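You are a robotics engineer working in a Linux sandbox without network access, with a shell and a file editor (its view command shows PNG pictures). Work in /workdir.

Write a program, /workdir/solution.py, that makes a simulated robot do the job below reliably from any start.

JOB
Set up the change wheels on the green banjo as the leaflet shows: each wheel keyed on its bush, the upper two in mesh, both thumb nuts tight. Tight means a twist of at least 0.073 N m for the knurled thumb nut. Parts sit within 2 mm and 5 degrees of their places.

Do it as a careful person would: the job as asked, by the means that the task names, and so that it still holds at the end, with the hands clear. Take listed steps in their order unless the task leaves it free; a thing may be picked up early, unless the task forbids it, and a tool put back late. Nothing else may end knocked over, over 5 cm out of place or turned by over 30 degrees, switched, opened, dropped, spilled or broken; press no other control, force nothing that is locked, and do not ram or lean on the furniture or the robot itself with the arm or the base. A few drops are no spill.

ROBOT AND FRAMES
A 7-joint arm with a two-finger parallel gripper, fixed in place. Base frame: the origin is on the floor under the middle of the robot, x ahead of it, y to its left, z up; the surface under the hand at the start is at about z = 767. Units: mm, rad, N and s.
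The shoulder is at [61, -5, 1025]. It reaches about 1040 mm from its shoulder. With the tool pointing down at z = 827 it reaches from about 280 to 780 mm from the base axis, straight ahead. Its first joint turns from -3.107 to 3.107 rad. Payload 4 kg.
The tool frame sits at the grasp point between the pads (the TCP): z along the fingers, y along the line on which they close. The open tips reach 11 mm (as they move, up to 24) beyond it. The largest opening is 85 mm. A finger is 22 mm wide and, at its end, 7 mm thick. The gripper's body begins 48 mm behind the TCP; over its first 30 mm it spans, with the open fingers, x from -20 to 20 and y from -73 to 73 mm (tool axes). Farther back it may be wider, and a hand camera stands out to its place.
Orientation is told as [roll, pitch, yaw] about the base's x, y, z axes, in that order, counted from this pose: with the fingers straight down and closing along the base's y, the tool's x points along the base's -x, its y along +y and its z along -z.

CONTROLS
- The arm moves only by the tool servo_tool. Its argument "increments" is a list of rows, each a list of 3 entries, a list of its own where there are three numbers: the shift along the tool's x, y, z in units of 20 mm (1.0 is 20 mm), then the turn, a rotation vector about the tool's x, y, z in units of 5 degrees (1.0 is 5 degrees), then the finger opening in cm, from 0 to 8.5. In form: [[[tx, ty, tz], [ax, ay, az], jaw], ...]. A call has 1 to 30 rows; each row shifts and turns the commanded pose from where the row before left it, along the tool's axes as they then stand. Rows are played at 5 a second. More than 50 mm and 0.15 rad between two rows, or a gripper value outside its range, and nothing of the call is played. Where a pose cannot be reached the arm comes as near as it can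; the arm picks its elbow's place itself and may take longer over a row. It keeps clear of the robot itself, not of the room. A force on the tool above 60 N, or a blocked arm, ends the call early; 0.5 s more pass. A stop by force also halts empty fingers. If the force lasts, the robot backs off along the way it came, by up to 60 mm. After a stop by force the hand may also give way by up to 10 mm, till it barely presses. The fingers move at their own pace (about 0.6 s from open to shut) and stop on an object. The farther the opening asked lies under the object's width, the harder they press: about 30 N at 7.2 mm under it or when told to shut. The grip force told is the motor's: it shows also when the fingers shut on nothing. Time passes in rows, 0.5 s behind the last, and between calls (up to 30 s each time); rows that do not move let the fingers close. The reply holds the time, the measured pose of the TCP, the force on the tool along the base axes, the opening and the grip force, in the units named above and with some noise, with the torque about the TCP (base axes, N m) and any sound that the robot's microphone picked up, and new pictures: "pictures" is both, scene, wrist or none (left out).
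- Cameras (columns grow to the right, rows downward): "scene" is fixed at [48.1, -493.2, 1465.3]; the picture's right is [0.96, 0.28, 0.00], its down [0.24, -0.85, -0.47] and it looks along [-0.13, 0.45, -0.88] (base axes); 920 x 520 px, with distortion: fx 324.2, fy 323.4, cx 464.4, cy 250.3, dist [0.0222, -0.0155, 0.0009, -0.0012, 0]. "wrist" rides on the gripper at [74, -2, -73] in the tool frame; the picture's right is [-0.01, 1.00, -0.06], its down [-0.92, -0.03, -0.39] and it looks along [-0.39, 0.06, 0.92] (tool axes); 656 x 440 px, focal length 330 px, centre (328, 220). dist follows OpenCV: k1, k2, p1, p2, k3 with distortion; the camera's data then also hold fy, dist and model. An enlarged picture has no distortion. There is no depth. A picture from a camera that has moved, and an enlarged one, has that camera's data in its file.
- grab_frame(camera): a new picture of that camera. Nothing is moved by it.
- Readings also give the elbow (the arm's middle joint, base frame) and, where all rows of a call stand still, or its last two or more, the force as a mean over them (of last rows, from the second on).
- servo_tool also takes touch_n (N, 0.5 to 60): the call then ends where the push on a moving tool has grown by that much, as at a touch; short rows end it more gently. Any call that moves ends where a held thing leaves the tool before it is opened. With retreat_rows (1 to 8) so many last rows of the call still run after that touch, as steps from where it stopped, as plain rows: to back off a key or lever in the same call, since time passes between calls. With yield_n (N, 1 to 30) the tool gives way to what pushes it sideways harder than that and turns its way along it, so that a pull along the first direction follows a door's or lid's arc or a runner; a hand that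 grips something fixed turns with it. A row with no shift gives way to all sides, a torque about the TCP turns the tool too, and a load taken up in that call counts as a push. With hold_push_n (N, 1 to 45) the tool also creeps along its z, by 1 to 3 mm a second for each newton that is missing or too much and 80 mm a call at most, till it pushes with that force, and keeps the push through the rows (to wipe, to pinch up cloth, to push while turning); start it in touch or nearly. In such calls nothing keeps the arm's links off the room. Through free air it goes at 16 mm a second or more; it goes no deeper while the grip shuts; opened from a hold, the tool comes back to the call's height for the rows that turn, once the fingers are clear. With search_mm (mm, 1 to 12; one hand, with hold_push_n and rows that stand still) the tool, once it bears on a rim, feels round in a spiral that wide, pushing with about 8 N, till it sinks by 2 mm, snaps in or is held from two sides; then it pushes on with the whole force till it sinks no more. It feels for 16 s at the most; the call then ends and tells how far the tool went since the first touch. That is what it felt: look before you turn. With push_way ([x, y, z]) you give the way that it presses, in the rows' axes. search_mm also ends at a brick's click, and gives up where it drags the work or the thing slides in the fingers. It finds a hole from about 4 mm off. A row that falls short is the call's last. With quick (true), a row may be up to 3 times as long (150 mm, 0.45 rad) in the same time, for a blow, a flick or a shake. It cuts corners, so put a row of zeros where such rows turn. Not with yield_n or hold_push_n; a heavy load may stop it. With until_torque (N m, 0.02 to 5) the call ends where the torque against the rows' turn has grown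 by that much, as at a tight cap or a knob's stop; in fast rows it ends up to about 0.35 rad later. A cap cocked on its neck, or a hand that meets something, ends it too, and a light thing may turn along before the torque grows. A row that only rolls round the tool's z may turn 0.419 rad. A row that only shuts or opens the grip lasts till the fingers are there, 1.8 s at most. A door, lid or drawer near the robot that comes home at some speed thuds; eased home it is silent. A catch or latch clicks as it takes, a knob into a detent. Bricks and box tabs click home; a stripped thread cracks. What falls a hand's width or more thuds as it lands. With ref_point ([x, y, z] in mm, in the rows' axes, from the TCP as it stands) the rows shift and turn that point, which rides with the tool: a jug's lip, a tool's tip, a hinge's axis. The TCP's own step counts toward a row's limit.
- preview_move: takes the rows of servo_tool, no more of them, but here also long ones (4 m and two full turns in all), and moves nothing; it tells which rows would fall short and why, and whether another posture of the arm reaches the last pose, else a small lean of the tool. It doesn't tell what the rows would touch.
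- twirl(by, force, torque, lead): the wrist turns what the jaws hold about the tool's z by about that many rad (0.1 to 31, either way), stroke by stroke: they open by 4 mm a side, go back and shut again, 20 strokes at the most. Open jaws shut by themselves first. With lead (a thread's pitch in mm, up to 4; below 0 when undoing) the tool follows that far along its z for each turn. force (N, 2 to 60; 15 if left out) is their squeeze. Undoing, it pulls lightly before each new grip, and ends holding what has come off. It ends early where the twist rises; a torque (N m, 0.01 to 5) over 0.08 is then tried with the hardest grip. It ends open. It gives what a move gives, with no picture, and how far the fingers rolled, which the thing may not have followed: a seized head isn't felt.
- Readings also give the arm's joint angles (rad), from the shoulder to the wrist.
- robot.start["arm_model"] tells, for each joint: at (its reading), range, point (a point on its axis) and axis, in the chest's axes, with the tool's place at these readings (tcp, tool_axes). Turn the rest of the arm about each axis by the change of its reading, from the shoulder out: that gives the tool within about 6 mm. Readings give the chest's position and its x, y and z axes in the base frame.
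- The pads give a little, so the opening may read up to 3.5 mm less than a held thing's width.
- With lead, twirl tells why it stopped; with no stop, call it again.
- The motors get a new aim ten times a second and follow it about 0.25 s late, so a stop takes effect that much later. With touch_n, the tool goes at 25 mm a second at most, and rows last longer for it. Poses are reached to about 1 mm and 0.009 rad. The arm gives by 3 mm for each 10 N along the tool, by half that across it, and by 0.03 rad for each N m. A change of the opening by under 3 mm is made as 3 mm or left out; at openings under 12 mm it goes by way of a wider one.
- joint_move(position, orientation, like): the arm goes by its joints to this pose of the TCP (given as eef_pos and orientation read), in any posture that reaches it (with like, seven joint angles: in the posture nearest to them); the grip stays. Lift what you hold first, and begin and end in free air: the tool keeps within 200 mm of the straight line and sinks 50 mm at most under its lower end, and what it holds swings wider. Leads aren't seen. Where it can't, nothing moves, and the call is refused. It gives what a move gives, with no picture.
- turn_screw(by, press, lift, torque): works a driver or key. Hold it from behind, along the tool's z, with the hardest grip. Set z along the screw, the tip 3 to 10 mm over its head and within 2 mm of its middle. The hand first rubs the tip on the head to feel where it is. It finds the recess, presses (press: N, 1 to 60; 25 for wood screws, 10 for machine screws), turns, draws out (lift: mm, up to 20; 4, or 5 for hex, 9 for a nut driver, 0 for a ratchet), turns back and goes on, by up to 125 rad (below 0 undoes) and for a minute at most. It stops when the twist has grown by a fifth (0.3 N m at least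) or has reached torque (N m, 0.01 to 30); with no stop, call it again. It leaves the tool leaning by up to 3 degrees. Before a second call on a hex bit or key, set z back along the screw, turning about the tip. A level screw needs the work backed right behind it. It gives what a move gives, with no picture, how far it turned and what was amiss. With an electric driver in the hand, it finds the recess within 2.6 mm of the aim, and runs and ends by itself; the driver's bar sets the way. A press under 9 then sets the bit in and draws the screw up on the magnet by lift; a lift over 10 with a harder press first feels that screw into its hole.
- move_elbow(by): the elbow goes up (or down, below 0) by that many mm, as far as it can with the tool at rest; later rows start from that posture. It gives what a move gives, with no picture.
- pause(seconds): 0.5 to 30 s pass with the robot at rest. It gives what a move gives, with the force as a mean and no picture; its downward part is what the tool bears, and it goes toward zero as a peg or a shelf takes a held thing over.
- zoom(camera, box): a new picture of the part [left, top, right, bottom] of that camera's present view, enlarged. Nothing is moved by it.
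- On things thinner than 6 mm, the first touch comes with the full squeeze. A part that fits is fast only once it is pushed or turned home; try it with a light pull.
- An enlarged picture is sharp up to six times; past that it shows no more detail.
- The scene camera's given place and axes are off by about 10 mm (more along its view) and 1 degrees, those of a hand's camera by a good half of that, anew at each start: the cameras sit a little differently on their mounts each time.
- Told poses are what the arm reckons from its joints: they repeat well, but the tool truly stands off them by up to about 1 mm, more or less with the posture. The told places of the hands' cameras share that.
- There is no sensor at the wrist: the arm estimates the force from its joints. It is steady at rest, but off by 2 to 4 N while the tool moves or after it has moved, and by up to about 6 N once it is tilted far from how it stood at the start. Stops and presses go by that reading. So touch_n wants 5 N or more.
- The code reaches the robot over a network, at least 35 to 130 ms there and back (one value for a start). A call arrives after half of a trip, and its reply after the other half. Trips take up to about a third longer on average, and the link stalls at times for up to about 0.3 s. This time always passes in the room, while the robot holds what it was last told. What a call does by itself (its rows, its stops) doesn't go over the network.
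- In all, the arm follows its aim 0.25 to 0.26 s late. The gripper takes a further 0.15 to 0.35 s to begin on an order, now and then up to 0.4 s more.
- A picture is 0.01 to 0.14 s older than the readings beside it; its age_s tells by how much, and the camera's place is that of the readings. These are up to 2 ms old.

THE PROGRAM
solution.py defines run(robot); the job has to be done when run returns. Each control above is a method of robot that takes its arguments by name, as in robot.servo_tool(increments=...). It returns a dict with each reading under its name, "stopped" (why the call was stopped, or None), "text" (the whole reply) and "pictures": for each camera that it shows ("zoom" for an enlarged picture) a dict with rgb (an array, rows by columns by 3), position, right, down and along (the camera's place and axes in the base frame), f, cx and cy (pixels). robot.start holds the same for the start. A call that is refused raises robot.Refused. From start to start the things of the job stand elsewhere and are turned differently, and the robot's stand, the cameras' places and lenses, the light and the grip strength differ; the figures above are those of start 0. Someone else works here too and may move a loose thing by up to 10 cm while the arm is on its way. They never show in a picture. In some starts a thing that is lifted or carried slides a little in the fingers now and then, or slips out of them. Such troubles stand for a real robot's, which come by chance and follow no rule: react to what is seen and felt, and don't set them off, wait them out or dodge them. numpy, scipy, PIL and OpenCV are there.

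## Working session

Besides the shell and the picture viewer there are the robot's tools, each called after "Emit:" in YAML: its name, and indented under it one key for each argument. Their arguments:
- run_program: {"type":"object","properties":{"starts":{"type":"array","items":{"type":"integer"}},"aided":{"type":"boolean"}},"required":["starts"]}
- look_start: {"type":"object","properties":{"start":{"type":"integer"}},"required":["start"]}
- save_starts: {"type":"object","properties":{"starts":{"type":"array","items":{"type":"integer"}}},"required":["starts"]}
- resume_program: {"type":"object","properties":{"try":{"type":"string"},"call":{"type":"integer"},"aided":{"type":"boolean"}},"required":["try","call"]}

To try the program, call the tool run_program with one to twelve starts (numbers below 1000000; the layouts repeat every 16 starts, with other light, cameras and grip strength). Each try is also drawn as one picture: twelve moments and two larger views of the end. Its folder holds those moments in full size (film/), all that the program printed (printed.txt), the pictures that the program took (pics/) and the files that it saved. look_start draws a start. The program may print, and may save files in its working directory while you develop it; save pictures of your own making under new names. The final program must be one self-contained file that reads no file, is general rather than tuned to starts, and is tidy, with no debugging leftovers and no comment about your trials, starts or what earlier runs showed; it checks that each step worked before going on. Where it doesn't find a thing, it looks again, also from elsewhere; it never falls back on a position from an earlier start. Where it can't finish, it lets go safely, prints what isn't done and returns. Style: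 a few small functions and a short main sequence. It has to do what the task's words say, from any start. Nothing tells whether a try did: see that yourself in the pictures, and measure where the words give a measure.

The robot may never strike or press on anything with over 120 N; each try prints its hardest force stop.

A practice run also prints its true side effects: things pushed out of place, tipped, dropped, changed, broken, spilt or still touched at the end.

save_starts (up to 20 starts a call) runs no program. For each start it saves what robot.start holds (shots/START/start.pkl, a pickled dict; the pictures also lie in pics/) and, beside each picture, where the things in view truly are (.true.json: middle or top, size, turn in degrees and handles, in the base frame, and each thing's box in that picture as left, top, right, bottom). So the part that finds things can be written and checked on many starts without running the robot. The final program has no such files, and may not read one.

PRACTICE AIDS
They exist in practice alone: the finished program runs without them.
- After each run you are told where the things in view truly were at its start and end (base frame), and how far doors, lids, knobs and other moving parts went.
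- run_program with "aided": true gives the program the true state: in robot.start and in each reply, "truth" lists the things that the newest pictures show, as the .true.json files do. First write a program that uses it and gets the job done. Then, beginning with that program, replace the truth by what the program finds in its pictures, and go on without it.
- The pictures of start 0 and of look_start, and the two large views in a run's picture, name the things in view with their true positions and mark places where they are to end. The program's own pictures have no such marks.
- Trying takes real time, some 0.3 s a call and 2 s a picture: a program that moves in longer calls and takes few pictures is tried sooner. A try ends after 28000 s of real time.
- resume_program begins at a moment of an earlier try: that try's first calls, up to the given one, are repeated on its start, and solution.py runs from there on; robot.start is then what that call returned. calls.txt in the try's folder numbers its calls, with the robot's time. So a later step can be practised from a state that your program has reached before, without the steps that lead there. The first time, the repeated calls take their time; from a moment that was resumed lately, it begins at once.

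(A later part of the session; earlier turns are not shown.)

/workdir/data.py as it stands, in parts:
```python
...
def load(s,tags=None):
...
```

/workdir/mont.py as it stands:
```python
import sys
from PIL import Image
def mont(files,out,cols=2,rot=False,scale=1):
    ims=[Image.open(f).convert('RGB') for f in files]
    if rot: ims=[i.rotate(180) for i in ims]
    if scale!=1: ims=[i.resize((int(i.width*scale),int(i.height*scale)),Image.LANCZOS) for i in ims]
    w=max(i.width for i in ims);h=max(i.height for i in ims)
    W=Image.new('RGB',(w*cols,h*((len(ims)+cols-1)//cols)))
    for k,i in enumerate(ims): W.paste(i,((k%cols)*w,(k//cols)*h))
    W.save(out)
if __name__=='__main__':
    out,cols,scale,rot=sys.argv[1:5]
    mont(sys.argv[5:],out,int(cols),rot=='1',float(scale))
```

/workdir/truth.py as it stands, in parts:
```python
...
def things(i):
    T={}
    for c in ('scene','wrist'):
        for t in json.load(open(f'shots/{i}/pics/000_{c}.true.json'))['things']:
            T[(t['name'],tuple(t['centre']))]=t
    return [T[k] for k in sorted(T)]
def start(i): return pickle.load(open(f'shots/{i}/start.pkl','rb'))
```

```bash
cd /workdir && ls && wc -l src/* && cat src/a_base.py src/b_view.py
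```

```text
cal0.py
collect.py
data.py
dev.py
dims.py
dims2.py
kin.py
lib0.py
mont.py
my
pics
runs
shots
solution.py
src
start0
t1.py
t2.py
t3.py
t4.py
t5.py
t6.py
truth.py
   89 src/a_base.py
  119 src/b_view.py
  214 src/c_shapes.py
  106 src/d_find.py
  528 total
"""Set up the change wheels on the banjo as the leaflet shows.

Lengths are in mm and angles in rad. Poses are 4 x 4 matrices in the base frame. The sizes of
the parts are nominal ones; the kit's true scale is measured on the banjo.
"""
import itertools
from dataclasses import dataclass, replace
from functools import cached_property

import cv2
import numpy as np
from scipy import ndimage
from scipy.optimize import least_squares
from scipy.spatial.transform import Rotation

TAU = 2 * np.pi
UP = np.array([0.0, 0.0, 1.0])
FINGERS_DOWN = np.diag([-1.0, 1.0, -1.0])
SHOULDER = np.array([60.0, 0.0, 1025.0])


class Setback(Exception):
    """A step has not worked."""


# ---------------------------------------------------------------- geometry

def turn(vector):
    return Rotation.from_rotvec(vector).as_matrix()


def turn_vector(axes):
    return Rotation.from_matrix(axes).as_rotvec()


def pose(position, axes=np.eye(3)):
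    return np.block([[axes, np.reshape(position, (3, 1))], [np.zeros(3), 1.0]])


def apply(frame, points):
    return np.asarray(points) @ frame[:3, :3].T + frame[:3, 3]


def shifted(frame, shift):
    return pose(frame[:3, 3] + shift, frame[:3, :3])


def unit(vectors):
    return vectors / (np.linalg.norm(vectors, axis=-1, keepdims=True) + 1e-9)


def heading(angle):
    return np.stack([np.cos(angle), np.sin(angle), np.zeros_like(angle)], axis=-1)


def angle_of(vector):
    return np.arctan2(vector[1], vector[0])


def wrap(angle, period=TAU):
    return (angle + period / 2) % period - period / 2


def bearing(point):
    return angle_of(point - SHOULDER)


def polar(angle, radius, height):
    return SHOULDER * [1, 1, 0] + radius * heading(angle) + height * UP


def grid(xs, ys, zs):
    return np.stack(np.meshgrid(xs, ys, zs), axis=-1).reshape(-1, 3).astype(float)


def tool_axes(yaw, lean=0.0):
    """Fingers down and the camera looking along yaw; a positive lean raises the camera."""
    return Rotation.from_euler("ZY", [yaw, lean]).as_matrix() @ FINGERS_DOWN


def tool_yaw(tool):
    return angle_of(tool[:3, 1]) - TAU / 4


def tip_reach(opening):
    """How far the fingertips stand out beyond the TCP."""
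    return np.interp(opening, [0, 20, 35, 50, 65, 75, 85], [24, 24.2, 23.3, 21, 17.6, 14.5, 10.8])


# ---------------------------------------------------------------- pictures

def told_camera(picture):
    return pose(picture["position"], np.stack([picture[k] for k in ("right", "down", "along")], 1))


class View:
    """A picture of the hand camera, with the tool's pose and opening at that moment."""

    def __init__(self, picture, hand):
        self.rgb, self.f = picture["rgb"], picture["f"]
        self.middle = np.array([picture["cx"], picture["cy"]]) - 0.5
        self.hand, self.tool, self.opening = hand, hand.tool, hand.width
        self.fields = {}

    @property
    def camera(self):
        return self.tool @ self.hand.mount

    @property
    def eye(self):
        return self.camera[:3, 3]

    def pixel(self, points):
        local = (points - self.eye) @ self.camera[:3, :3]
        return self.middle + self.f * local[..., :2] / np.maximum(local[..., 2:], 1.0)

    def ray(self, pixels):
        """Directions in the camera's axes."""
        return np.c_[(pixels - self.middle) / self.f, np.ones(len(pixels))]

    def px_per_mm(self, point):
        return self.f / max((point - self.eye) @ self.camera[:3, 2], 1.0)

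    @cached_property
    def clear(self):
        """1 where the picture shows the scene, 0 on the fingers and at the border."""
        mask = np.pad(np.ones(np.subtract(self.rgb.shape[:2], 4), np.float32), 2)
        gap, tip = self.opening / 2, tip_reach(self.opening)
        finger = np.vstack([grid([-x, x], [gap - 1, gap + y], [tip - z])
                            for x, y, z in ((12, 9, -1), (13, 16, 15), (21, 35, 55))])
        for side in (1, -1):
            corners = self.pixel(apply(self.tool, finger * [1, side, 1]))
            cv2.fillConvexPoly(mask, cv2.convexHull(corners.astype(np.int32)), 0)
        return mask

    def sample(self, image, points):
        """The image's values at an M x N array of points."""
        return cv2.remap(image, self.pixel(points).astype(np.float32), None, cv2.INTER_LINEAR)

    def shows(self, points):
        return self.sample(self.clear, np.reshape(points, (1, -1, 3)))[0] > 0.99

    def plan_view(self, image, corner, size, cell):
        """The image as laid onto the level plane through corner, with rows along y."""
        steps = np.stack([[cell, 0, 0], [0, cell, 0], corner - self.eye], 1)
        lens = np.array([[self.f, 0, self.middle[0]], [0, self.f, self.middle[1]], [0, 0, 1]])
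        return cv2.warpPerspective(image, lens @ self.camera[:3, :3].T @ steps, size,
                                   flags=cv2.INTER_LINEAR | cv2.WARP_INVERSE_MAP)

    def edge_field(self, blur):
        """Cosine and sine of twice the edge direction, of length 1 on a clear edge."""
        blur = 2 ** (round(2 * np.log2(max(blur, 0.7))) / 2)
        if blur not in self.fields:
            image = cv2.GaussianBlur(np.sqrt(self.rgb.astype(np.float32) + 10), (0, 0), blur)
            slope = cv2.Scharr(image, -1, 1, 0) + 1j * cv2.Scharr(image, -1, 0, 1)
            power = (abs(slope) ** 2).sum(2)
            floor = 3 * np.median(power) + (4 / blur) ** 2
            around = cv2.GaussianBlur(power, (0, 0), 2 * blur)
            field = (slope ** 2).sum(2) / (0.7 * power + 0.5 * around + floor) * self.clear
            self.fields[blur] = np.dstack([field.real, field.imag]).astype(np.float32)
        return self.fields[blur]


def match_features(views):
    """Pairs of rays to the same detail: the two tool poses and the two directions."""
    sift = cv2.SIFT_create(1000, contrastThreshold=0.015, enable_precise_upscale=True)
    found = [sift.detectAndCompute(view.rgb, None) for view in views]
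    seen = [(view, view.ray(cv2.KeyPoint_convert(spots)), looks)
            for view, (spots, looks) in zip(views, found) if len(spots) > 2]
    pairs = []
    for (a, rays_a, looks_a), (b, rays_b, looks_b) in itertools.combinations(seen, 2):
        if 30 < np.linalg.norm(a.eye - b.eye) < 260:
            pairs += [(a.tool, b.tool, rays_a[best.queryIdx], rays_b[best.trainIdx])
                      for best, second in cv2.BFMatcher().knnMatch(looks_a, looks_b, k=2)
                      if best.distance < 0.7 * second.distance]
    pairs = [pair for pair in pairs if np.linalg.norm(pair[2] - pair[3]) > 0.02]
    if len(pairs) < 30:
        raise Setback("the pictures show too little detail")
    return [np.array(column) for column in zip(*pairs)]


def triangulate(pairs, mount):
    """Where each pair of rays meets, and by how many mrad it misses."""
    first, second = pairs[0] @ mount, pairs[1] @ mount
    a = np.einsum("nij,nj->ni", first[:, :3, :3], pairs[2])
    b = np.einsum("nij,nj->ni", second[:, :3, :3], pairs[3])
    across, base = np.cross(a, b), second[:, :3, 3] - first[:, :3, 3]
    depth = (np.cross(base, b) * across).sum(1) / (across ** 2).sum(1)
    miss = 1000 * (base * unit(across)).sum(1) / depth
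    return first[:, :3, 3] + a * depth[:, None], np.where((depth > 80) & (depth < 900), miss, 999)


def calibrate(hand, views):
    """Correct the camera's place on the hand; return the points that the views share."""
    def mount(error):
        return hand.told_mount @ pose(error[:3], turn(error[3:] / 500))

    def misses(error):
        return np.r_[triangulate(pairs, mount(error))[1], 0.15 * error]

    pairs, error = match_features(views), np.zeros(6)
    for spread in (20.0, 6.0, 2.0):
        error = least_squares(misses, error, loss="cauchy", f_scale=spread).x
    hand.mount = mount(error)
    points, miss = triangulate(pairs, hand.mount)
    return points[abs(miss) < 4]
```

```bash
cd /workdir && cat src/c_shapes.py src/d_find.py
```

```text
# ---------------------------------------------------------------- models of the parts

@dataclass(frozen=True, eq=False)
class Shape:
    """A part about its own z axis, with z = 0 on its lower face and x through its key."""
    name: str
    drums: tuple        # the solid, as cylinders: radius, foot, top
    bore: float
    edges: np.ndarray   # N x 6: points on its sharp edges, and the edges' directions
    marks: np.ndarray   # the same for those edges that tell how it is turned
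    teeth: int = 0

    @property
    def radius(self):
        return max(drum[0] for drum in self.drums)

    @property
    def height(self):
        return self.drums[-1][2]


def circle(radius, z, x=0.0):
    angles = np.linspace(0, TAU, int(16 + 3 * radius), endpoint=False)
    return np.c_[radius * heading(angles) + [x, 0, z], heading(angles + TAU / 4)]


def lines(corners, count=4):
    shares = (np.arange(count)[:, None] + 1) / (count + 1)
    return np.vstack([np.c_[a + shares * (b - a), np.tile(unit(b - a), (count, 1))]
                      for a, b in itertools.pairwise(np.array(corners, float))])


def wheel_shape(teeth):
    pitch = 0.75 * teeth
    tooth = np.array([[pitch - 0.2, -1.05, 10], [pitch + 2.2, 0, 10], [pitch - 0.2, 1.05, 10]])
    flanks = [lines(tooth @ turn(UP * k * TAU / teeth), 1) for k in range(teeth)]
    keyway = lines([[8.3, -1.9, 10], [10.5, -1.9, 10], [10.5, 1.9, 10], [8.3, 1.9, 10]], 8)
    paint = [circle(pitch - 2.175, 10), circle(8.75, 10)]
    return Shape(f"{teeth} tooth wheel", ((pitch + 1.5, 0, 10),), 8.2,
                 np.vstack(paint), np.vstack(flanks + [keyway]), teeth)


BUSH = Shape(
    "bush", ((11, 0, 2.5), (7.9, 2.5, 23.5)), 5.2,
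    np.vstack([circle(5.2, 23.1), circle(7.9, 23.1), circle(11, 2.4), circle(11, 0.2),
               circle(5.2, 0.4)]),
    np.vstack([lines([[8, -1.45, 22], [9.6, -1.45, 22], [9.6, 1.45, 22], [8, 1.45, 22]]),
               lines([[9.6, -1.45, 3], [9.6, -1.45, 22]], 8),
               lines([[9.6, 1.45, 3], [9.6, 1.45, 22]], 8)]))
NUT = Shape(
    "thumb nut", ((11, 0, 3), (8, 3, 6), (11.9, 6, 16)), 4.2,
    np.vstack([circle(11.75, 16), circle(4.25, 15.7), circle(11.9, 6.1), circle(11, 2.8),
               circle(11, 0.3), circle(5.2, 0), circle(4.25, 1)]),
    np.zeros((0, 6)))
STUD = Shape(
    "stud", ((11, -3, 0), (5, 0, 24), (3.9, 24, 36)), 0.0,
    np.vstack([circle(10.9, -0.1), circle(3.1, 36)]), np.zeros((0, 6)))
WHEELS = {teeth: wheel_shape(teeth) for teeth in (20, 24, 27, 30, 33, 36)}
STUD_SPACING = 45.4
BANJO = Shape(
    "banjo", STUD.drums, 0.0,
    np.vstack([STUD.edges, STUD.edges + [STUD_SPACING, 0, 0, 0, 0, 0]]),
    np.vstack([circle(13, -3, -48), lines([[12, -4.4, -3], [33, -4.4, -3]], 10),
               lines([[12, 4.4, -3], [33, 4.4, -3]], 10)]))
COLLAR_HEIGHT = 20.0
BOARD_HEIGHT = 12.0


@dataclass(frozen=True, eq=False)
class Part:
    """A shape at a pose; score is about the share of its outline that the pictures bear out."""
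    shape: Shape
    scale: float
    frame: np.ndarray
    score: float = 0.0

    @property
    def foot(self):
        return self.frame[:3, 3]

    @property
    def axis(self):
        return self.frame[:3, 2]

    @property
    def centre(self):
        return self.on_axis(self.shape.height / 2)

    @property
    def key(self):
        return angle_of(self.frame[:3, 0])

    @property
    def tilt(self):
        return np.arccos(np.clip(self.axis[2], -1, 1))

    @property
    def lowest(self):
        return min(self.on_axis(z)[2] - self.scale * radius * np.sin(self.tilt)
                   for radius, *ends in self.shape.drums for z in ends)

    def on_axis(self, z):
        return self.foot + self.scale * z * self.axis

    def moved(self, shift=(0, 0, 0), rotation=(0, 0, 0), about=None):
        about, rotation = self.centre if about is None else about, turn(rotation)
        return replace(self, frame=pose(about + shift - rotation @ about, rotation) @ self.frame)

    def place(self, points):
        return apply(self.frame, self.scale * points)


def outline(part, view, marks=True):
    """The part's edges and contours that the view can see, in the part's own frame."""
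    shape = part.shape
    eye = apply(np.linalg.inv(part.frame), view.eye) / part.scale
    edges = [shape.edges] + [shape.marks] * marks
    for radius, foot, top in shape.drums:
        if not shape.teeth and np.hypot(*eye[:2]) > 2 * radius:
            for side in (1, -1):
                at = radius * heading(angle_of(eye) + side * np.arccos(radius / np.hypot(*eye[:2])))
                count = int((top - foot) * np.hypot(*unit(eye)[:2])) + 1
                edges.append(lines([at + foot * UP, at + top * UP], count))
    edges = np.vstack(edges)
    sight = edges[:, :3] + np.arange(1.2, 30, 0.8)[:, None, None] * unit(eye - edges[:, :3])
    out, z = np.hypot(sight[..., 0], sight[..., 1]), sight[..., 2]
    hidden = [(out > shape.bore + 0.3) & (out < radius - 0.1) & (z > foot) & (z < top)
              for radius, foot, top in shape.drums]
    return edges[~np.any(hidden, axis=(0, 1))]


def project(part, view, edges):
    """Pixels of the edge points, and the edges' normals in the picture."""
    pixels = view.pixel(part.place(edges[:, :3]))
    along = unit(view.pixel(part.place(edges[:, :3] + 0.1 * edges[:, 3:])) - pixels)
    return pixels, along[:, ::-1] * [1, -1]


def agreement(part, views, shifts, slack, marks=True):
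    """For each shift of the part: how well edges in the views follow its outline."""
    total, count, wanted = np.zeros(len(shifts)), np.zeros(len(shifts)), 1
    for view in views:
        edges = outline(part, view, marks)
        normal = project(part, view, edges)[1] @ [1, 1j]
        pixels = view.pixel(part.place(edges[:, :3]) + shifts[:, None]).astype(np.float32)
        field = view.edge_field(slack * view.px_per_mm(part.centre))
        found = cv2.remap(field, pixels, None, cv2.INTER_LINEAR)
        total += found[..., 0] @ (normal ** 2).real + found[..., 1] @ (normal ** 2).imag
        count += cv2.remap(view.clear, pixels, None, cv2.INTER_NEAREST).sum(1)
        wanted += len(edges)
    return total / np.maximum(count, 0.6 * wanted)


def best_of(parts):
    return max(parts, key=lambda part: part.score)


def search(guesses, views, slack, shifts=np.zeros((1, 3)), marks=True):
    """The guess and shift that suit the views best."""
    def best_shift(part):
        scores = agreement(part, views, shifts, slack, marks)
        return replace(part.moved(shifts[scores.argmax()]), score=scores.max())
    return best_of(map(best_shift, guesses))


def nearest_edges(part, view, reach, marks):
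    """For each outline point in sight, the clearest edge within reach along its normal."""
    edges = outline(part, view, marks)
    pixels, normals = project(part, view, edges)
    reach = max(reach * view.px_per_mm(part.centre), 2.0)
    steps = np.arange(-reach - 3, reach + 3, 0.2)
    probes = (pixels[:, None] + steps[:, None] * normals[:, None]).astype(np.float32)
    image = cv2.GaussianBlur(view.rgb.astype(np.float32), (0, 0), 1.0)
    profiles = cv2.remap(image, probes, None, cv2.INTER_LINEAR, borderMode=cv2.BORDER_REPLICATE)
    slopes = np.linalg.norm(ndimage.gaussian_filter1d(profiles, 3, axis=1, order=1), axis=2)
    peaks = slopes * (slopes == ndimage.maximum_filter1d(slopes, 3, axis=1))
    peaks *= np.exp(-(steps / reach) ** 2)
    weights = np.minimum(peaks.max(1), 1) * view.shows(part.place(edges[:, :3]))
    found = pixels + steps[peaks.argmax(1), None] * normals
    return edges[:, :3], found, normals * weights[:, None] / view.px_per_mm(part.centre)


def refine(part, views, tilts=False, scales=False, marks=True, reaches=(1.2, 0.7, 0.4, 0.25)):
    """Fit the part's pose, and if asked its tilt and scale, to the edges near its outline."""
    free = np.array([1, 1, 1, tilts, tilts, marks, scales])

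    def varied(change):
        change = change * free
        rotation = np.r_[change[3:5], 0] + change[5] * part.axis
        if tilts:
            rotation = part.frame[:3, :3] @ change[3:6]
        return replace(part.moved(change[:3], rotation / 20), scale=part.scale + change[6] / 100)

    def misses(change):
        trial = varied(change)
        return np.concatenate([0.05 * change] + [
            ((view.pixel(trial.place(points)) - found) * normals).sum(1)
            for view, (points, found, normals) in zip(views, seen)])

    for reach in reaches:
        seen = [nearest_edges(part, view, reach, marks) for view in views]
        part = varied(least_squares(misses, np.zeros(7), loss="cauchy", f_scale=reach / 4).x)
    return search([part], views, 0.15, marks=marks)


def turned_copies(part, count):
    return [part.moved(rotation=part.axis * k * TAU / count) for k in range(count)]


def square(reach, step, heights=(0,)):
    side = np.arange(-reach, reach + step / 2, step)
    return grid(side, side, heights)


# ---------------------------------------------------------------- finding things

def texture(view):
    """Fine detail at even contrast; the fourth channel tells where it is valid."""
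    light = np.log(view.rgb.astype(np.float32) + 12)
    detail = cv2.GaussianBlur(light, (0, 0), 0.8) - cv2.GaussianBlur(light, (0, 0), 2.2)
    contrast = np.sqrt(cv2.GaussianBlur((detail ** 2).sum(2), (0, 0), 2.5) + 0.03 ** 2)
    return np.dstack([detail / contrast[..., None], view.clear]) * view.clear[..., None]


class Relief:
    """Heights above the bench, from the level at which overlapping views agree best."""
    CELL = 1.25

    def __init__(self, views, table):
        eyes = np.array([view.eye[:2] for view in views])
        self.views, self.table = views, table
        self.corner = np.r_[eyes.min(0) - 130, table]
        size = tuple(int(n) for n in (np.ptp(eyes, axis=0) + 260) / self.CELL)
        textures = [texture(view) for view in views]
        self.heights, best = np.zeros(size[::-1]), np.full(size[::-1], 0.3)
        for height in np.arange(0, 44, 1.5):
            match, count = self.match(textures, size, height)
            self.heights[match > best] = height
            best = np.maximum(best, match)
        self.heights, self.seen = ndimage.median_filter(self.heights, 3), count > 2.5

    def match(self, textures, size, height):
        total, squares = np.zeros((2, *size[::-1], 4), np.float32)
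        for view, image in zip(self.views, textures):
            laid = view.plan_view(image, self.corner + height * UP, size, self.CELL)
            cv2.accumulate(laid, total)
            cv2.accumulateSquare(laid, squares)
        colours = np.float32([1, 1, 1, 0])
        count, own = total[..., 3], squares @ colours
        shared = (total ** 2 @ colours - own) / np.maximum(count * (count - 1), 4)
        own = cv2.GaussianBlur(own / np.maximum(count, 1), (0, 0), 1.6)
        return cv2.GaussianBlur(shared, (0, 0), 1.6) / (own + 0.08), count

    def look_up(self, layer, points):
        cells = (np.atleast_2d(points) - self.corner)[:, 1::-1] / self.CELL
        return ndimage.map_coordinates(layer, cells.T, order=0)

    def places(self, mask, stride):
        rows, columns = np.nonzero(mask[::stride, ::stride])
        return self.corner + self.CELL * stride * np.c_[columns, rows, 0 * rows]

    def views_of(self, point):
        views = sorted(self.views, key=lambda view: np.linalg.norm(view.eye - point))
        return [view for view in views if view.shows(point + square(12, 24)).all()][:4]

    def candidates(self, guesses):
        """Where parts that lie like the guesses may be, the likeliest first."""
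        found, views = [], {}
        for guess in guesses:
            top = 2 * guess.centre[2] - guess.lowest - self.table
            level = (abs(self.heights - top + 2) < 4).astype(np.float32)
            across = int(1.6 * guess.shape.radius / self.CELL)
            places = self.places(cv2.blur(level, (across, across)) > 0.15, 1)[::2] * [1, 1, 0]
            tiles = 40 * np.round(places / 40)
            for tile in np.unique(tiles, axis=0):
                if tuple(tile) not in views:
                    views[tuple(tile)] = self.views_of(tile + (self.table + 20) * UP)
                shifts = places[(tiles == tile).all(1)] - tile
                found.append(search([guess.moved(tile)], views[tuple(tile)], 0.8, shifts, False))
        kept = []
        for part in sorted(found, key=lambda part: -part.score)[:300]:
            if all(np.linalg.norm(part.centre - other.centre) > 18 for other in kept):
                kept.append(part)
        return kept


def resting_poses(shape, scale, table, upset):
    """The ways in which a part can lie on the bench, a board or the banjo."""
    def lying(tilt, count, levels):
        for k, level in itertools.product(range(count), levels):
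            part = Part(shape, scale, pose([0, 0, 0], turn(tilt * heading(k * TAU / count))))
            yield part.moved([*-part.centre[:2], table + scale * level - part.lowest])

    levels = (0, BOARD_HEIGHT, COLLAR_HEIGHT - 3)
    if not upset:
        return list(lying(0, 1, levels))
    if shape.teeth:
        return [*lying(0.36, 10, [0]), *lying(0.25, 8, [BOARD_HEIGHT])]
    return [*lying(TAU / 2, 1, levels), *lying(1.72 if shape is BUSH else TAU / 4, 16, levels[:2])]


def find_key(part, views):
    """Turn a located bush or wheel till its key, or its teeth and keyway, suit the views."""
    if not len(part.shape.marks):
        return part
    marks_only = replace(part, shape=replace(part.shape, edges=part.shape.edges[:0]))
    found = search(turned_copies(marks_only, 240), views, 0.2)
    return replace(found, shape=part.shape)


def locate(guesses, views, reach):
    """The precise pose of the part that lies within reach of one of the guesses."""
    def polished(part):
        return refine(part, views, tilts=np.sin(part.tilt) > 0.02, marks=False)

    rough = [search([guess], views, 0.6, square(reach, 1.0), False) for guess in guesses]
    part = best_of(map(polished, sorted(rough, key=lambda part: -part.score)[:4]))
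    return refine(find_key(part, views), views, np.sin(part.tilt) > 0.02, reaches=(0.4, 0.25))
```

```bash
cd /workdir && cat collect.py dev.py data.py t2.py t4.py t5.py
```

```text
import numpy as np, cv2, pickle
from scipy.spatial.transform import Rotation
TAU=2*np.pi
FINGERS_DOWN=np.diag([-1.,1.,-1.]); UP=np.array([0,0,1.])
def turn(v): return Rotation.from_rotvec(v).as_matrix()
def rotvec(R): return Rotation.from_matrix(R).as_rotvec()
def frame(yaw,lean=0.): return Rotation.from_euler('ZY',[yaw,lean]).as_matrix()@FINGERS_DOWN
def yaw_of(R): return np.arctan2(-R[0,1],R[1,1])
def bearing(p): return np.arctan2(p[1],p[0]-60)
def heading(a): return np.array([np.cos(a),np.sin(a),0])
def polar(b,r,z): return np.array([60,0,z])+r*heading(b)
class Hand:
    def __init__(s,robot):
        s.robot=robot; s.jaw=85; s.read(robot.start); s.aim=s.pos,s.axes
    def read(s,o):
        s.o=o; s.pos=np.array(o['eef_pos'],float); s.axes=Rotation.from_euler('xyz',o['orientation']).as_matrix()@FINGERS_DOWN
    def move(s,p1,R1,rest=3):
        p0,R0=s.aim; y0,y1=yaw_of(R0),yaw_of(R1)
        spin=(y1-bearing(p1))%TAU-(y0-bearing(p0))%TAU+bearing(p1)-bearing(p0)
        tilt=rotvec((turn(spin*UP)@R0).T@R1)
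        n=int(max(np.linalg.norm(p1-p0)/45,(abs(spin)+np.linalg.norm(tilt))/.145))+1
        Rs=[turn(spin*k/n*UP)@R0@turn(tilt*k/n) for k in range(n+1)]
        rows=[[(a.T@(p1-p0)/n/20).tolist(),(np.degrees(rotvec(a.T@b))/5).tolist(),s.jaw/10] for a,b in zip(Rs,Rs[1:])]+[[[0,0,0],[0,0,0],s.jaw/10]]*rest
        for i in range(0,len(rows),30):
            s.read(s.robot.servo_tool(increments=rows[i:i+30]))
            if s.o['stopped'] or 'reach' in s.o['text']: print(s.o['text'].split('chest axes')[0][-200:],s.o['stopped'])
        s.aim=p1,R1
def run(robot):
    h=Hand(robot); D=[]; T={}
    def rec(tag,o,**k):
        for t in o.get('truth') or []:
            if not any(t['name']==u['name'] and np.linalg.norm(np.subtract(t['centre'],u['centre']))<12 for u in T.values()): T[len(T)]=t
        c=list(o['pictures'].values())[-1]
        D.append(dict({a:b for a,b in c.items() if a!='rgb'},tag=tag,pos=h.pos,axes=h.axes,**k)); return c
    def wide(tag,**k): return rec(tag,robot.grab_frame(camera='wrist'),**k)
    def zoom(tag,c,P,mm,**k):
        d=np.array(P)-c['position']; z=d@c['along']; u=c['cx']+c['f']*(d@c['right'])/z; v=c['cy']+c['f']*(d@c['down'])/z
        hh=min(220,mm*c['f']/z/2); w=hh*656/440; u=np.clip(u,w,656-w); v=np.clip(v,hh,440-hh)
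        rec(tag,robot.zoom(camera='wrist',box=[int(u-w),int(v-hh),int(u+w),int(v+hh)]),**k)
    rec('start',robot.start)
    b=bearing(h.pos); z=h.pos[2]
    h.read(robot.joint_move(position=polar(b,400,z).tolist(),orientation=[0,0,b+.5],like=[b,.4,0,1.6,0,1.1,-2.6])); h.aim=polar(b,400,z),frame(b+.5)
    for phi in np.linspace(.4,TAU-.4,6):
        h.move(polar(b,460,z),frame(b+phi)); wide('spin')
    B=[t for t in T.values() if 'banjo' in t['name']][0]; table=B['foot_top_z'][0]
    C=np.array(B['centre'])+18*heading(np.radians(B['yaw'])); C[2]=table; b=bearing(C)
    for phi,zz in zip(np.linspace(TAU-.5,.5,5),(110,150,110,150,110)):
        h.move(C+zz*UP+25*heading(b+phi),frame(b+phi),5); zoom('studs',wide('low'),C+30*UP,85)
    for r,offs in ((470,np.linspace(-.75,.75,7)),(610,np.linspace(.66,-.66,8))):
        for k,o in enumerate(offs):
            h.move(polar(b+o,r+25*(-1)**k,table+175),frame(b+o+1.3,.15)); wide('survey')
    h.move(polar(b,480,table+300),frame(b+.3,-.6)); c=wide('leaf')
    L=[t for t in T.values() if 'leaflet' in t['name']][0]
    zoom('leafz',c,L['centre'],330); zoom('leafz2',c,np.array(L['centre'])+[0,0,40],280)
    for t in sorted(T.values(),key=lambda t:bearing(t['centre'])):
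        if not any(k in t['name'] for k in ('tooth','keyed','knurled')): continue
        P=np.array(t['centre']); b=bearing(P); r=np.hypot(P[0]-60,P[1])
        p=P+70*UP+20*heading(b+.4); p-=heading(b)*max(0,r+20-700)
        h.move(p,frame(b+.4),4); zoom('part',wide('partw',thing=t),P,t['size'][0]+30,thing=t)
    pickle.dump((D,list(T.values())),open('D.pkl','wb'))
import glob,types,numpy as np
from data import *
_src=''.join(open(f).read() for f in sorted(glob.glob('src/*.py')))
open('my/all.py','w').write(_src)
exec(compile(_src,'my/all.py','exec'))
np.set_printoptions(precision=2,suppress=True,linewidth=200)
def views_of(s,tags):
    D,T=load(s,['start']+tags); d=D[0]
    h=types.SimpleNamespace(width=85,mount_doubt=6)
    h.told_mount=np.linalg.inv(pose(d['pos'],d['axes']))@told_camera(d); h.mount=h.told_mount.copy()
    if os.path.exists(f'my/mount{s}.npy') and 'spin' not in tags: h.mount=np.load(f'my/mount{s}.npy'); h.mount_doubt=1.5
    V={}
    for d in D[1:]:
        h.tool=told_camera(d)@np.linalg.inv(h.told_mount); v=View(d,h); v.d=d; V.setdefault(d['tag'],[]).append(v)
    return h,V,T
def sheet(ims,cols,name='my/a.png'):
    ims=list(ims)
    while len(ims)%cols: ims.append(ims[0]*0)
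    cv2.imwrite(name,np.vstack([np.hstack(ims[i:i+cols]) for i in range(0,len(ims),cols)])[...,::-1])
def named(T,n): return [t for t in T if n in t['name']]
def draw(part,v,size=None,marks=True,im=None):
    im=v.rgb.copy() if im is None else im
    e=outline(part,v,marks); p,n=project(part,v,e)
    for a in p: cv2.circle(im,(int(a[0]*16),int(a[1]*16)),28,(255,0,255),-1,cv2.LINE_AA,4)
    return im if size is None else cv2.resize(im,size,interpolation=cv2.INTER_AREA)
NAMES={'keyed bush':BUSH,'knurled thumb nut':NUT,'thirty tooth wheel':WHEELS[30],'thirty-six tooth wheel':WHEELS[36],'twenty tooth wheel':WHEELS[20],'twenty-four tooth wheel':WHEELS[24]}
import pickle,glob,cv2,os,re
STARTS=[32,1,18,3,4,5,6,7,8,9,10,11,12,13,14,15,48]
def load(s,tags=None):
    R=[r for r in glob.glob(f'runs/009_start{s}')+glob.glob(f'runs/010_start{s}')][0]
    D,T=pickle.load(open(R+'/D.pkl','rb'))
    F=sorted(f for f in glob.glob(R+'/pics/*.png') if 'scene' not in f)
    assert len(F)==len(D),(len(F),len(D))
    out=[]
    for d,f in zip(D,F):
        if tags is None or d['tag'] in tags: d['rgb']=cv2.imread(f)[...,::-1].copy(); out.append(d)
    return out,T
from dev import *
ims=[]
for s in STARTS:
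    h,V,T=views_of(s,['spin','low','survey','studs','leaf']); B=named(T,'banjo')[0]; tb=B['foot_top_z'][0]; sc=B['size'][0]/176; y=np.radians(B['yaw'])
    calibrate(h,V['spin']+V['low']+V['survey']+V['leaf'])
    g=Part(BANJO,sc,pose(np.r_[B['centre'][:2],tb+20*sc]-12*heading(y),turn(UP*y)))
    p=search([g],V['studs'],.6,square(7,1,np.arange(-6,7,1.5)),marks=False); p=refine(p,V['studs'],scales=True)
    a,b=[refine(Part(STUD,p.scale,shifted(p.frame,p.frame[:3,0]*k*p.scale)),V['studs'],marks=False) for k in (0,45)]
    print(s,'%.2f %.4f %.4f'%(p.score,p.scale,p.scale/sc),(p.foot-g.foot)@g.frame[:3,:3],(b.foot-a.foot)@p.frame[:3,:3]/p.scale,(h.mount-h.told_mount)[:3,3])
    np.save(f'my/mount{s}.npy',h.mount)
    if s in (32,3):
        ims+=[draw(p,v) for v in V['studs'][1:2]]
        v=V['low'][1]; P=grid(np.arange(-328,328)/3.3,np.arange(-220,220)/3.3,[-3]).reshape(440,656,3)
        im=v.sample(v.rgb,p.place(P))
        for k in range(-90,100,10): cv2.line(im,(int(328+3.3*k),215 if k%50 else 205),(int(328+3.3*k),220),(255,0,0))
        ims.append(im)
sheet(ims,2)
from dev import *
import time,sys
from multiprocessing import Pool
cv2.setNumThreads(1)
def one(s):
    h,V,T=views_of(s,['low','survey']); B=named(T,'banjo')[0]; tb=B['foot_top_z'][0]; sc=B['size'][0]/176
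    t=time.time(); R=Relief(V['survey']+V['low'],tb); o=[f'{s}: {time.time()-t:.0f}s']
    for n,sh in NAMES.items():
        C=R.candidates(resting_poses(sh,sc,tb,False)+resting_poses(sh,sc,tb,True))
        w=[]
        for c in C[:3 if sh.teeth==0 else 2]:
            u=min(T,key=lambda t:np.linalg.norm(t['centre']-c.centre)); d=np.linalg.norm(u['centre']-c.centre)
            w.append('%.0f%s'%(100*c.score,('*' if abs(np.degrees(c.tilt)-u['tilt'])<12 else '~') if u['name']==n and d<6 else ''))
        o.append(sh.name[:2]+' '+','.join(w))
    return ' | '.join(o)+f' {time.time()-t:.0f}s'
for r in Pool(2).imap(one,STARTS): print(r)
from dev import *
import time,sys
from multiprocessing import Pool
cv2.setNumThreads(1)
def one(s):
    h,V,T=views_of(s,['part','studs']); B=named(T,'banjo')[0]; tb=B['foot_top_z'][0]; sc=B['size'][0]/176; o=[]; ims=[]; t0=time.time(); cols=[]
    for v in V['part']:
        t=v.d['thing']
        if t['name'] not in NAMES: continue
        sh=NAMES[t['name']]
        G=[g.moved([*t['centre'][:2],0]) for u in (0,1) for g in resting_poses(sh,sc,tb,u)]
        p=locate(G,[v],6); e=p.centre-t['centre']; dk=np.degrees(wrap(p.key-np.radians(t['yaw']))) if sh is not NUT else 0; dt=np.degrees(p.tilt)-t['tilt']
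        bad=np.linalg.norm(e)>2.5 or abs(dk)>2 or abs(dt)>3
        x='%s %.0f'%(sh.name[:2],100*p.score)+(' k%.1f'%dk if sh is not NUT else '/%.0f'%(100*locate([g for g in G if abs(g.tilt-np.radians(t['tilt']))>1],[v],6).score))+(' z%.1f'%e[2])+(' BAD t%.0f'%dt if bad else '')
        o.append(x)
        if bad or t['tilt']: im=draw(p,v,(328,220)); cv2.putText(im,f'{s} '+x,(2,14),0,.45,(255,255,255)); ims.append(im)
    return f'{s} '+'|'.join(o)+f' {time.time()-t0:.0f}s',ims
I=[]
for r,ims in Pool(2).imap(one,STARTS): print(r); I+=ims
sheet(I[:24],4)
```

```bash
cd /workdir && ls runs runs/009_start1 | head -60; cat kin.py truth.py | head -120; python -c "
import json
for t in json.load(open('shots/1/pics/000_scene.true.json')) : print(t)
" | head -30
```

```text
runs:
002_start0
003_start0
006_start0
007_start0
008_start12
008_start18
009_start1
009_start18
009_start3
009_start32
009_start4
009_start5
009_start6
009_start7
010_start10
010_start11
010_start12
010_start13
010_start14
010_start15
010_start48
010_start8
010_start9

runs/009_start1:
D.pkl
calls.txt
film
film.png
pics
printed.txt
solution.py
import numpy as np
from scipy.spatial.transform import Rotation as Rot
from scipy.optimize import least_squares
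from truth import *
from lib0 import *
s0=start(0); M=s0['arm_model']; chest=np.array(s0['chest position'])
def fk(q):
    p=np.array(M['tcp']); R=np.array(M['tool_axes']).T
    for i in range(6,-1,-1):
        r=Rot.from_rotvec(np.array(M['axis'][i])*(q[i]-M['at'][i])).as_matrix()
        c=np.array(M['point'][i]); p=c+r@(p-c); R=r@R
    return p+chest,R
def ik(p,R,q0,w=1.):
    def f(q):
        a,b=fk(q); return np.r_[a-p,200*Rot.from_matrix(b@R.T).as_rotvec(),w*q[2]]
    r=least_squares(f,q0); return r.x,r.cost
if __name__=='__main__':
    np.set_printoptions(precision=2,suppress=True)
    for p in ([550,0,800],[400,0,700],[780,0,700],[800,0,810],[350,0,700]):
        print(p,*ik(np.array(p,float),down(0),[0,.6,0,1.4,0,1.1,-1.5]))
    for i in range(0,32): s=start(i); print(i,s['joint angles'],s['eef_pos'])
import json,pickle,numpy as np
def things(i):
    T={}
    for c in ('scene','wrist'):
        for t in json.load(open(f'shots/{i}/pics/000_{c}.true.json'))['things']:
            T[(t['name'],tuple(t['centre']))]=t
    return [T[k] for k in sorted(T)]
def start(i): return pickle.load(open(f'shots/{i}/start.pkl','rb'))
time_s
things
```

View /workdir/start0/pics/000_wrist.png

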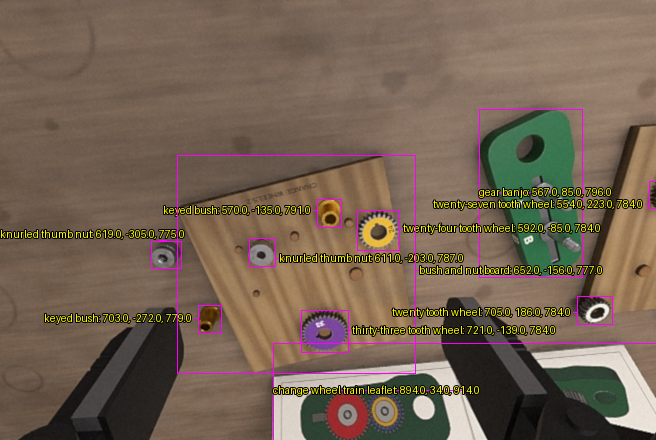

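```bash
cd /workdir && cat > t7.py <<'E'
from truth import *
np.set_printoptions(precision=2,suppress=True,linewidth=200)
s=start(0); M=s['arm_model']
for k in M: print(k,np.array(M[k]).tolist())
for i in range(16):
    s=start(i); T=things(i); p=s['eef_pos']
    pol=lambda p:(round(np.degrees(np.arctan2(p[1],p[0]-60))),round(np.hypot(p[1],p[0]-60)))
    B=[t for t in T if 'banjo' in t['name']]
    P=np.array([pol(t['centre']) for t in T if any(k in t['name'] for k in ('tooth','keyed','knurled'))])
    print(i,pol(p),[pol(b['centre']) for b in B],P.min(0),P.max(0),len(P),[pol(t['centre']) for t in T if 'leaflet' in t['name']],set(t['name'] for t in T if not any(k in t['name'] for k in ('tooth','keyed','knurled','banjo','leaflet','board'))))
print(things(1)[0]); print([t for t in things(1) if 'banjo' in t['name']])
E
python t7.py; python mont.py my/a.png 2 0.8 0 shots/1/pics/000_scene.png shots/2/pics/000_scene.png shots/7/pics/000_scene.png shots/12/pics/000_scene.png
```

```text
at [0.11833, 0.5037, 0.721, 1.40202, -0.33196, 1.35822, -2.5316]
range [[-3.05433, 3.05433], [-2.19911, 2.19911], [-3.05433, 3.05433], [0.03491, 2.53073], [-3.05433, 3.05433], [-2.04204, 2.04204], [-3.05433, 3.05433]]
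point [[60.0, 0.0, -128.4], [60.6, -5.3, 0.0], [162.2, 0.3, 184.3], [266.1, 17.5, 366.5], [436.2, -94.0, 320.7], [521.2, -153.2, 298.4], [521.4, -153.1, 130.9]]
axis [[0.0, 0.0, 1.0], [-0.1181, 0.993, 0.0], [-0.4792, -0.057, -0.8758], [0.4854, 0.8142, -0.3186], [-0.8014, 0.56, 0.2102], [0.5728, 0.8197, 0.0], [-0.0007, 0.0005, 1.0]]
slides [False, False, False, False, False, False, False]
tcp [521.5, -153.2, -11.1]
tool_axes [[-1.0, -0.0001, -0.0007], [-0.0001, 1.0, -0.0005], [0.0007, -0.0005, -1.0]]
0 (-18, 486) [(10, 514)] [-29 528] [ 35 721] 10 [(2, 835)] set()
1 (21, 404) [(17, 505)] [-17 491] [ 39 702] 9 [] set()
2 (-71, 437) [(-37, 586)] [-67 550] [ -8 681] 9 [] set()
3 (-28, 490) [(12, 495)] [-14 449] [ 41 684] 9 [] set()
4 (-71, 466) [(-49, 645)] [-74 593] [-23 766] 10 [] set()
5 (5, 400) [(-12, 500)] [-40 510] [ 21 713] 9 [] set()
6 (-86, 451) [(-56, 610)] [-85 573] [-33 760] 9 [] set()
7 (-67, 349) [(-45, 571)] [-77 532] [-19 736] 8 [] set()
8 (-24, 488) [(-11, 472)] [-45 459] [ 16 652] 10 [(-9, 779)] set()
9 (-49, 418) [(8, 485)] [-29 466] [ 34 690] 8 [] set()
10 (-13, 429) [(-44, 573)] [-73 574] [-13 729] 9 [] set()
11 (-88, 453) [(-49, 593)] [-65 569] [-24 760] 8 [] set()
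12 (-3, 450) [(-35, 470)] [-66 489] [ -7 647] 9 [] set()
13 (-36, 533) [(-59, 519)] [-82 445] [-23 733] 10 [(-54, 779)] set()
14 (-81, 500) [(-38, 530)] [-66 564] [-13 678] 9 [] set()
15 (7, 483) [(13, 490)] [-10 459] [ 42 693] 10 [(4, 776)] set()
{'name': 'change wheel board', 'centre': [562.0, 326.0, 699.0], 'size': [193.0, 212.0, 17.0], 'yaw': -91.0, 'tilt': 0, 'foot_top_z': [690.0, 708.0], 'box': [388, 174, 580, 337]}
[{'name': 'gear banjo', 'centre': [543.0, 146.0, 717.0], 'size': [170.0, 73.0, 54.0], 'yaw': 14.0, 'tilt': 0, 'foot_top_z': [690.0, 744.0], 'box': [299, 169, 366, 297]}]
```

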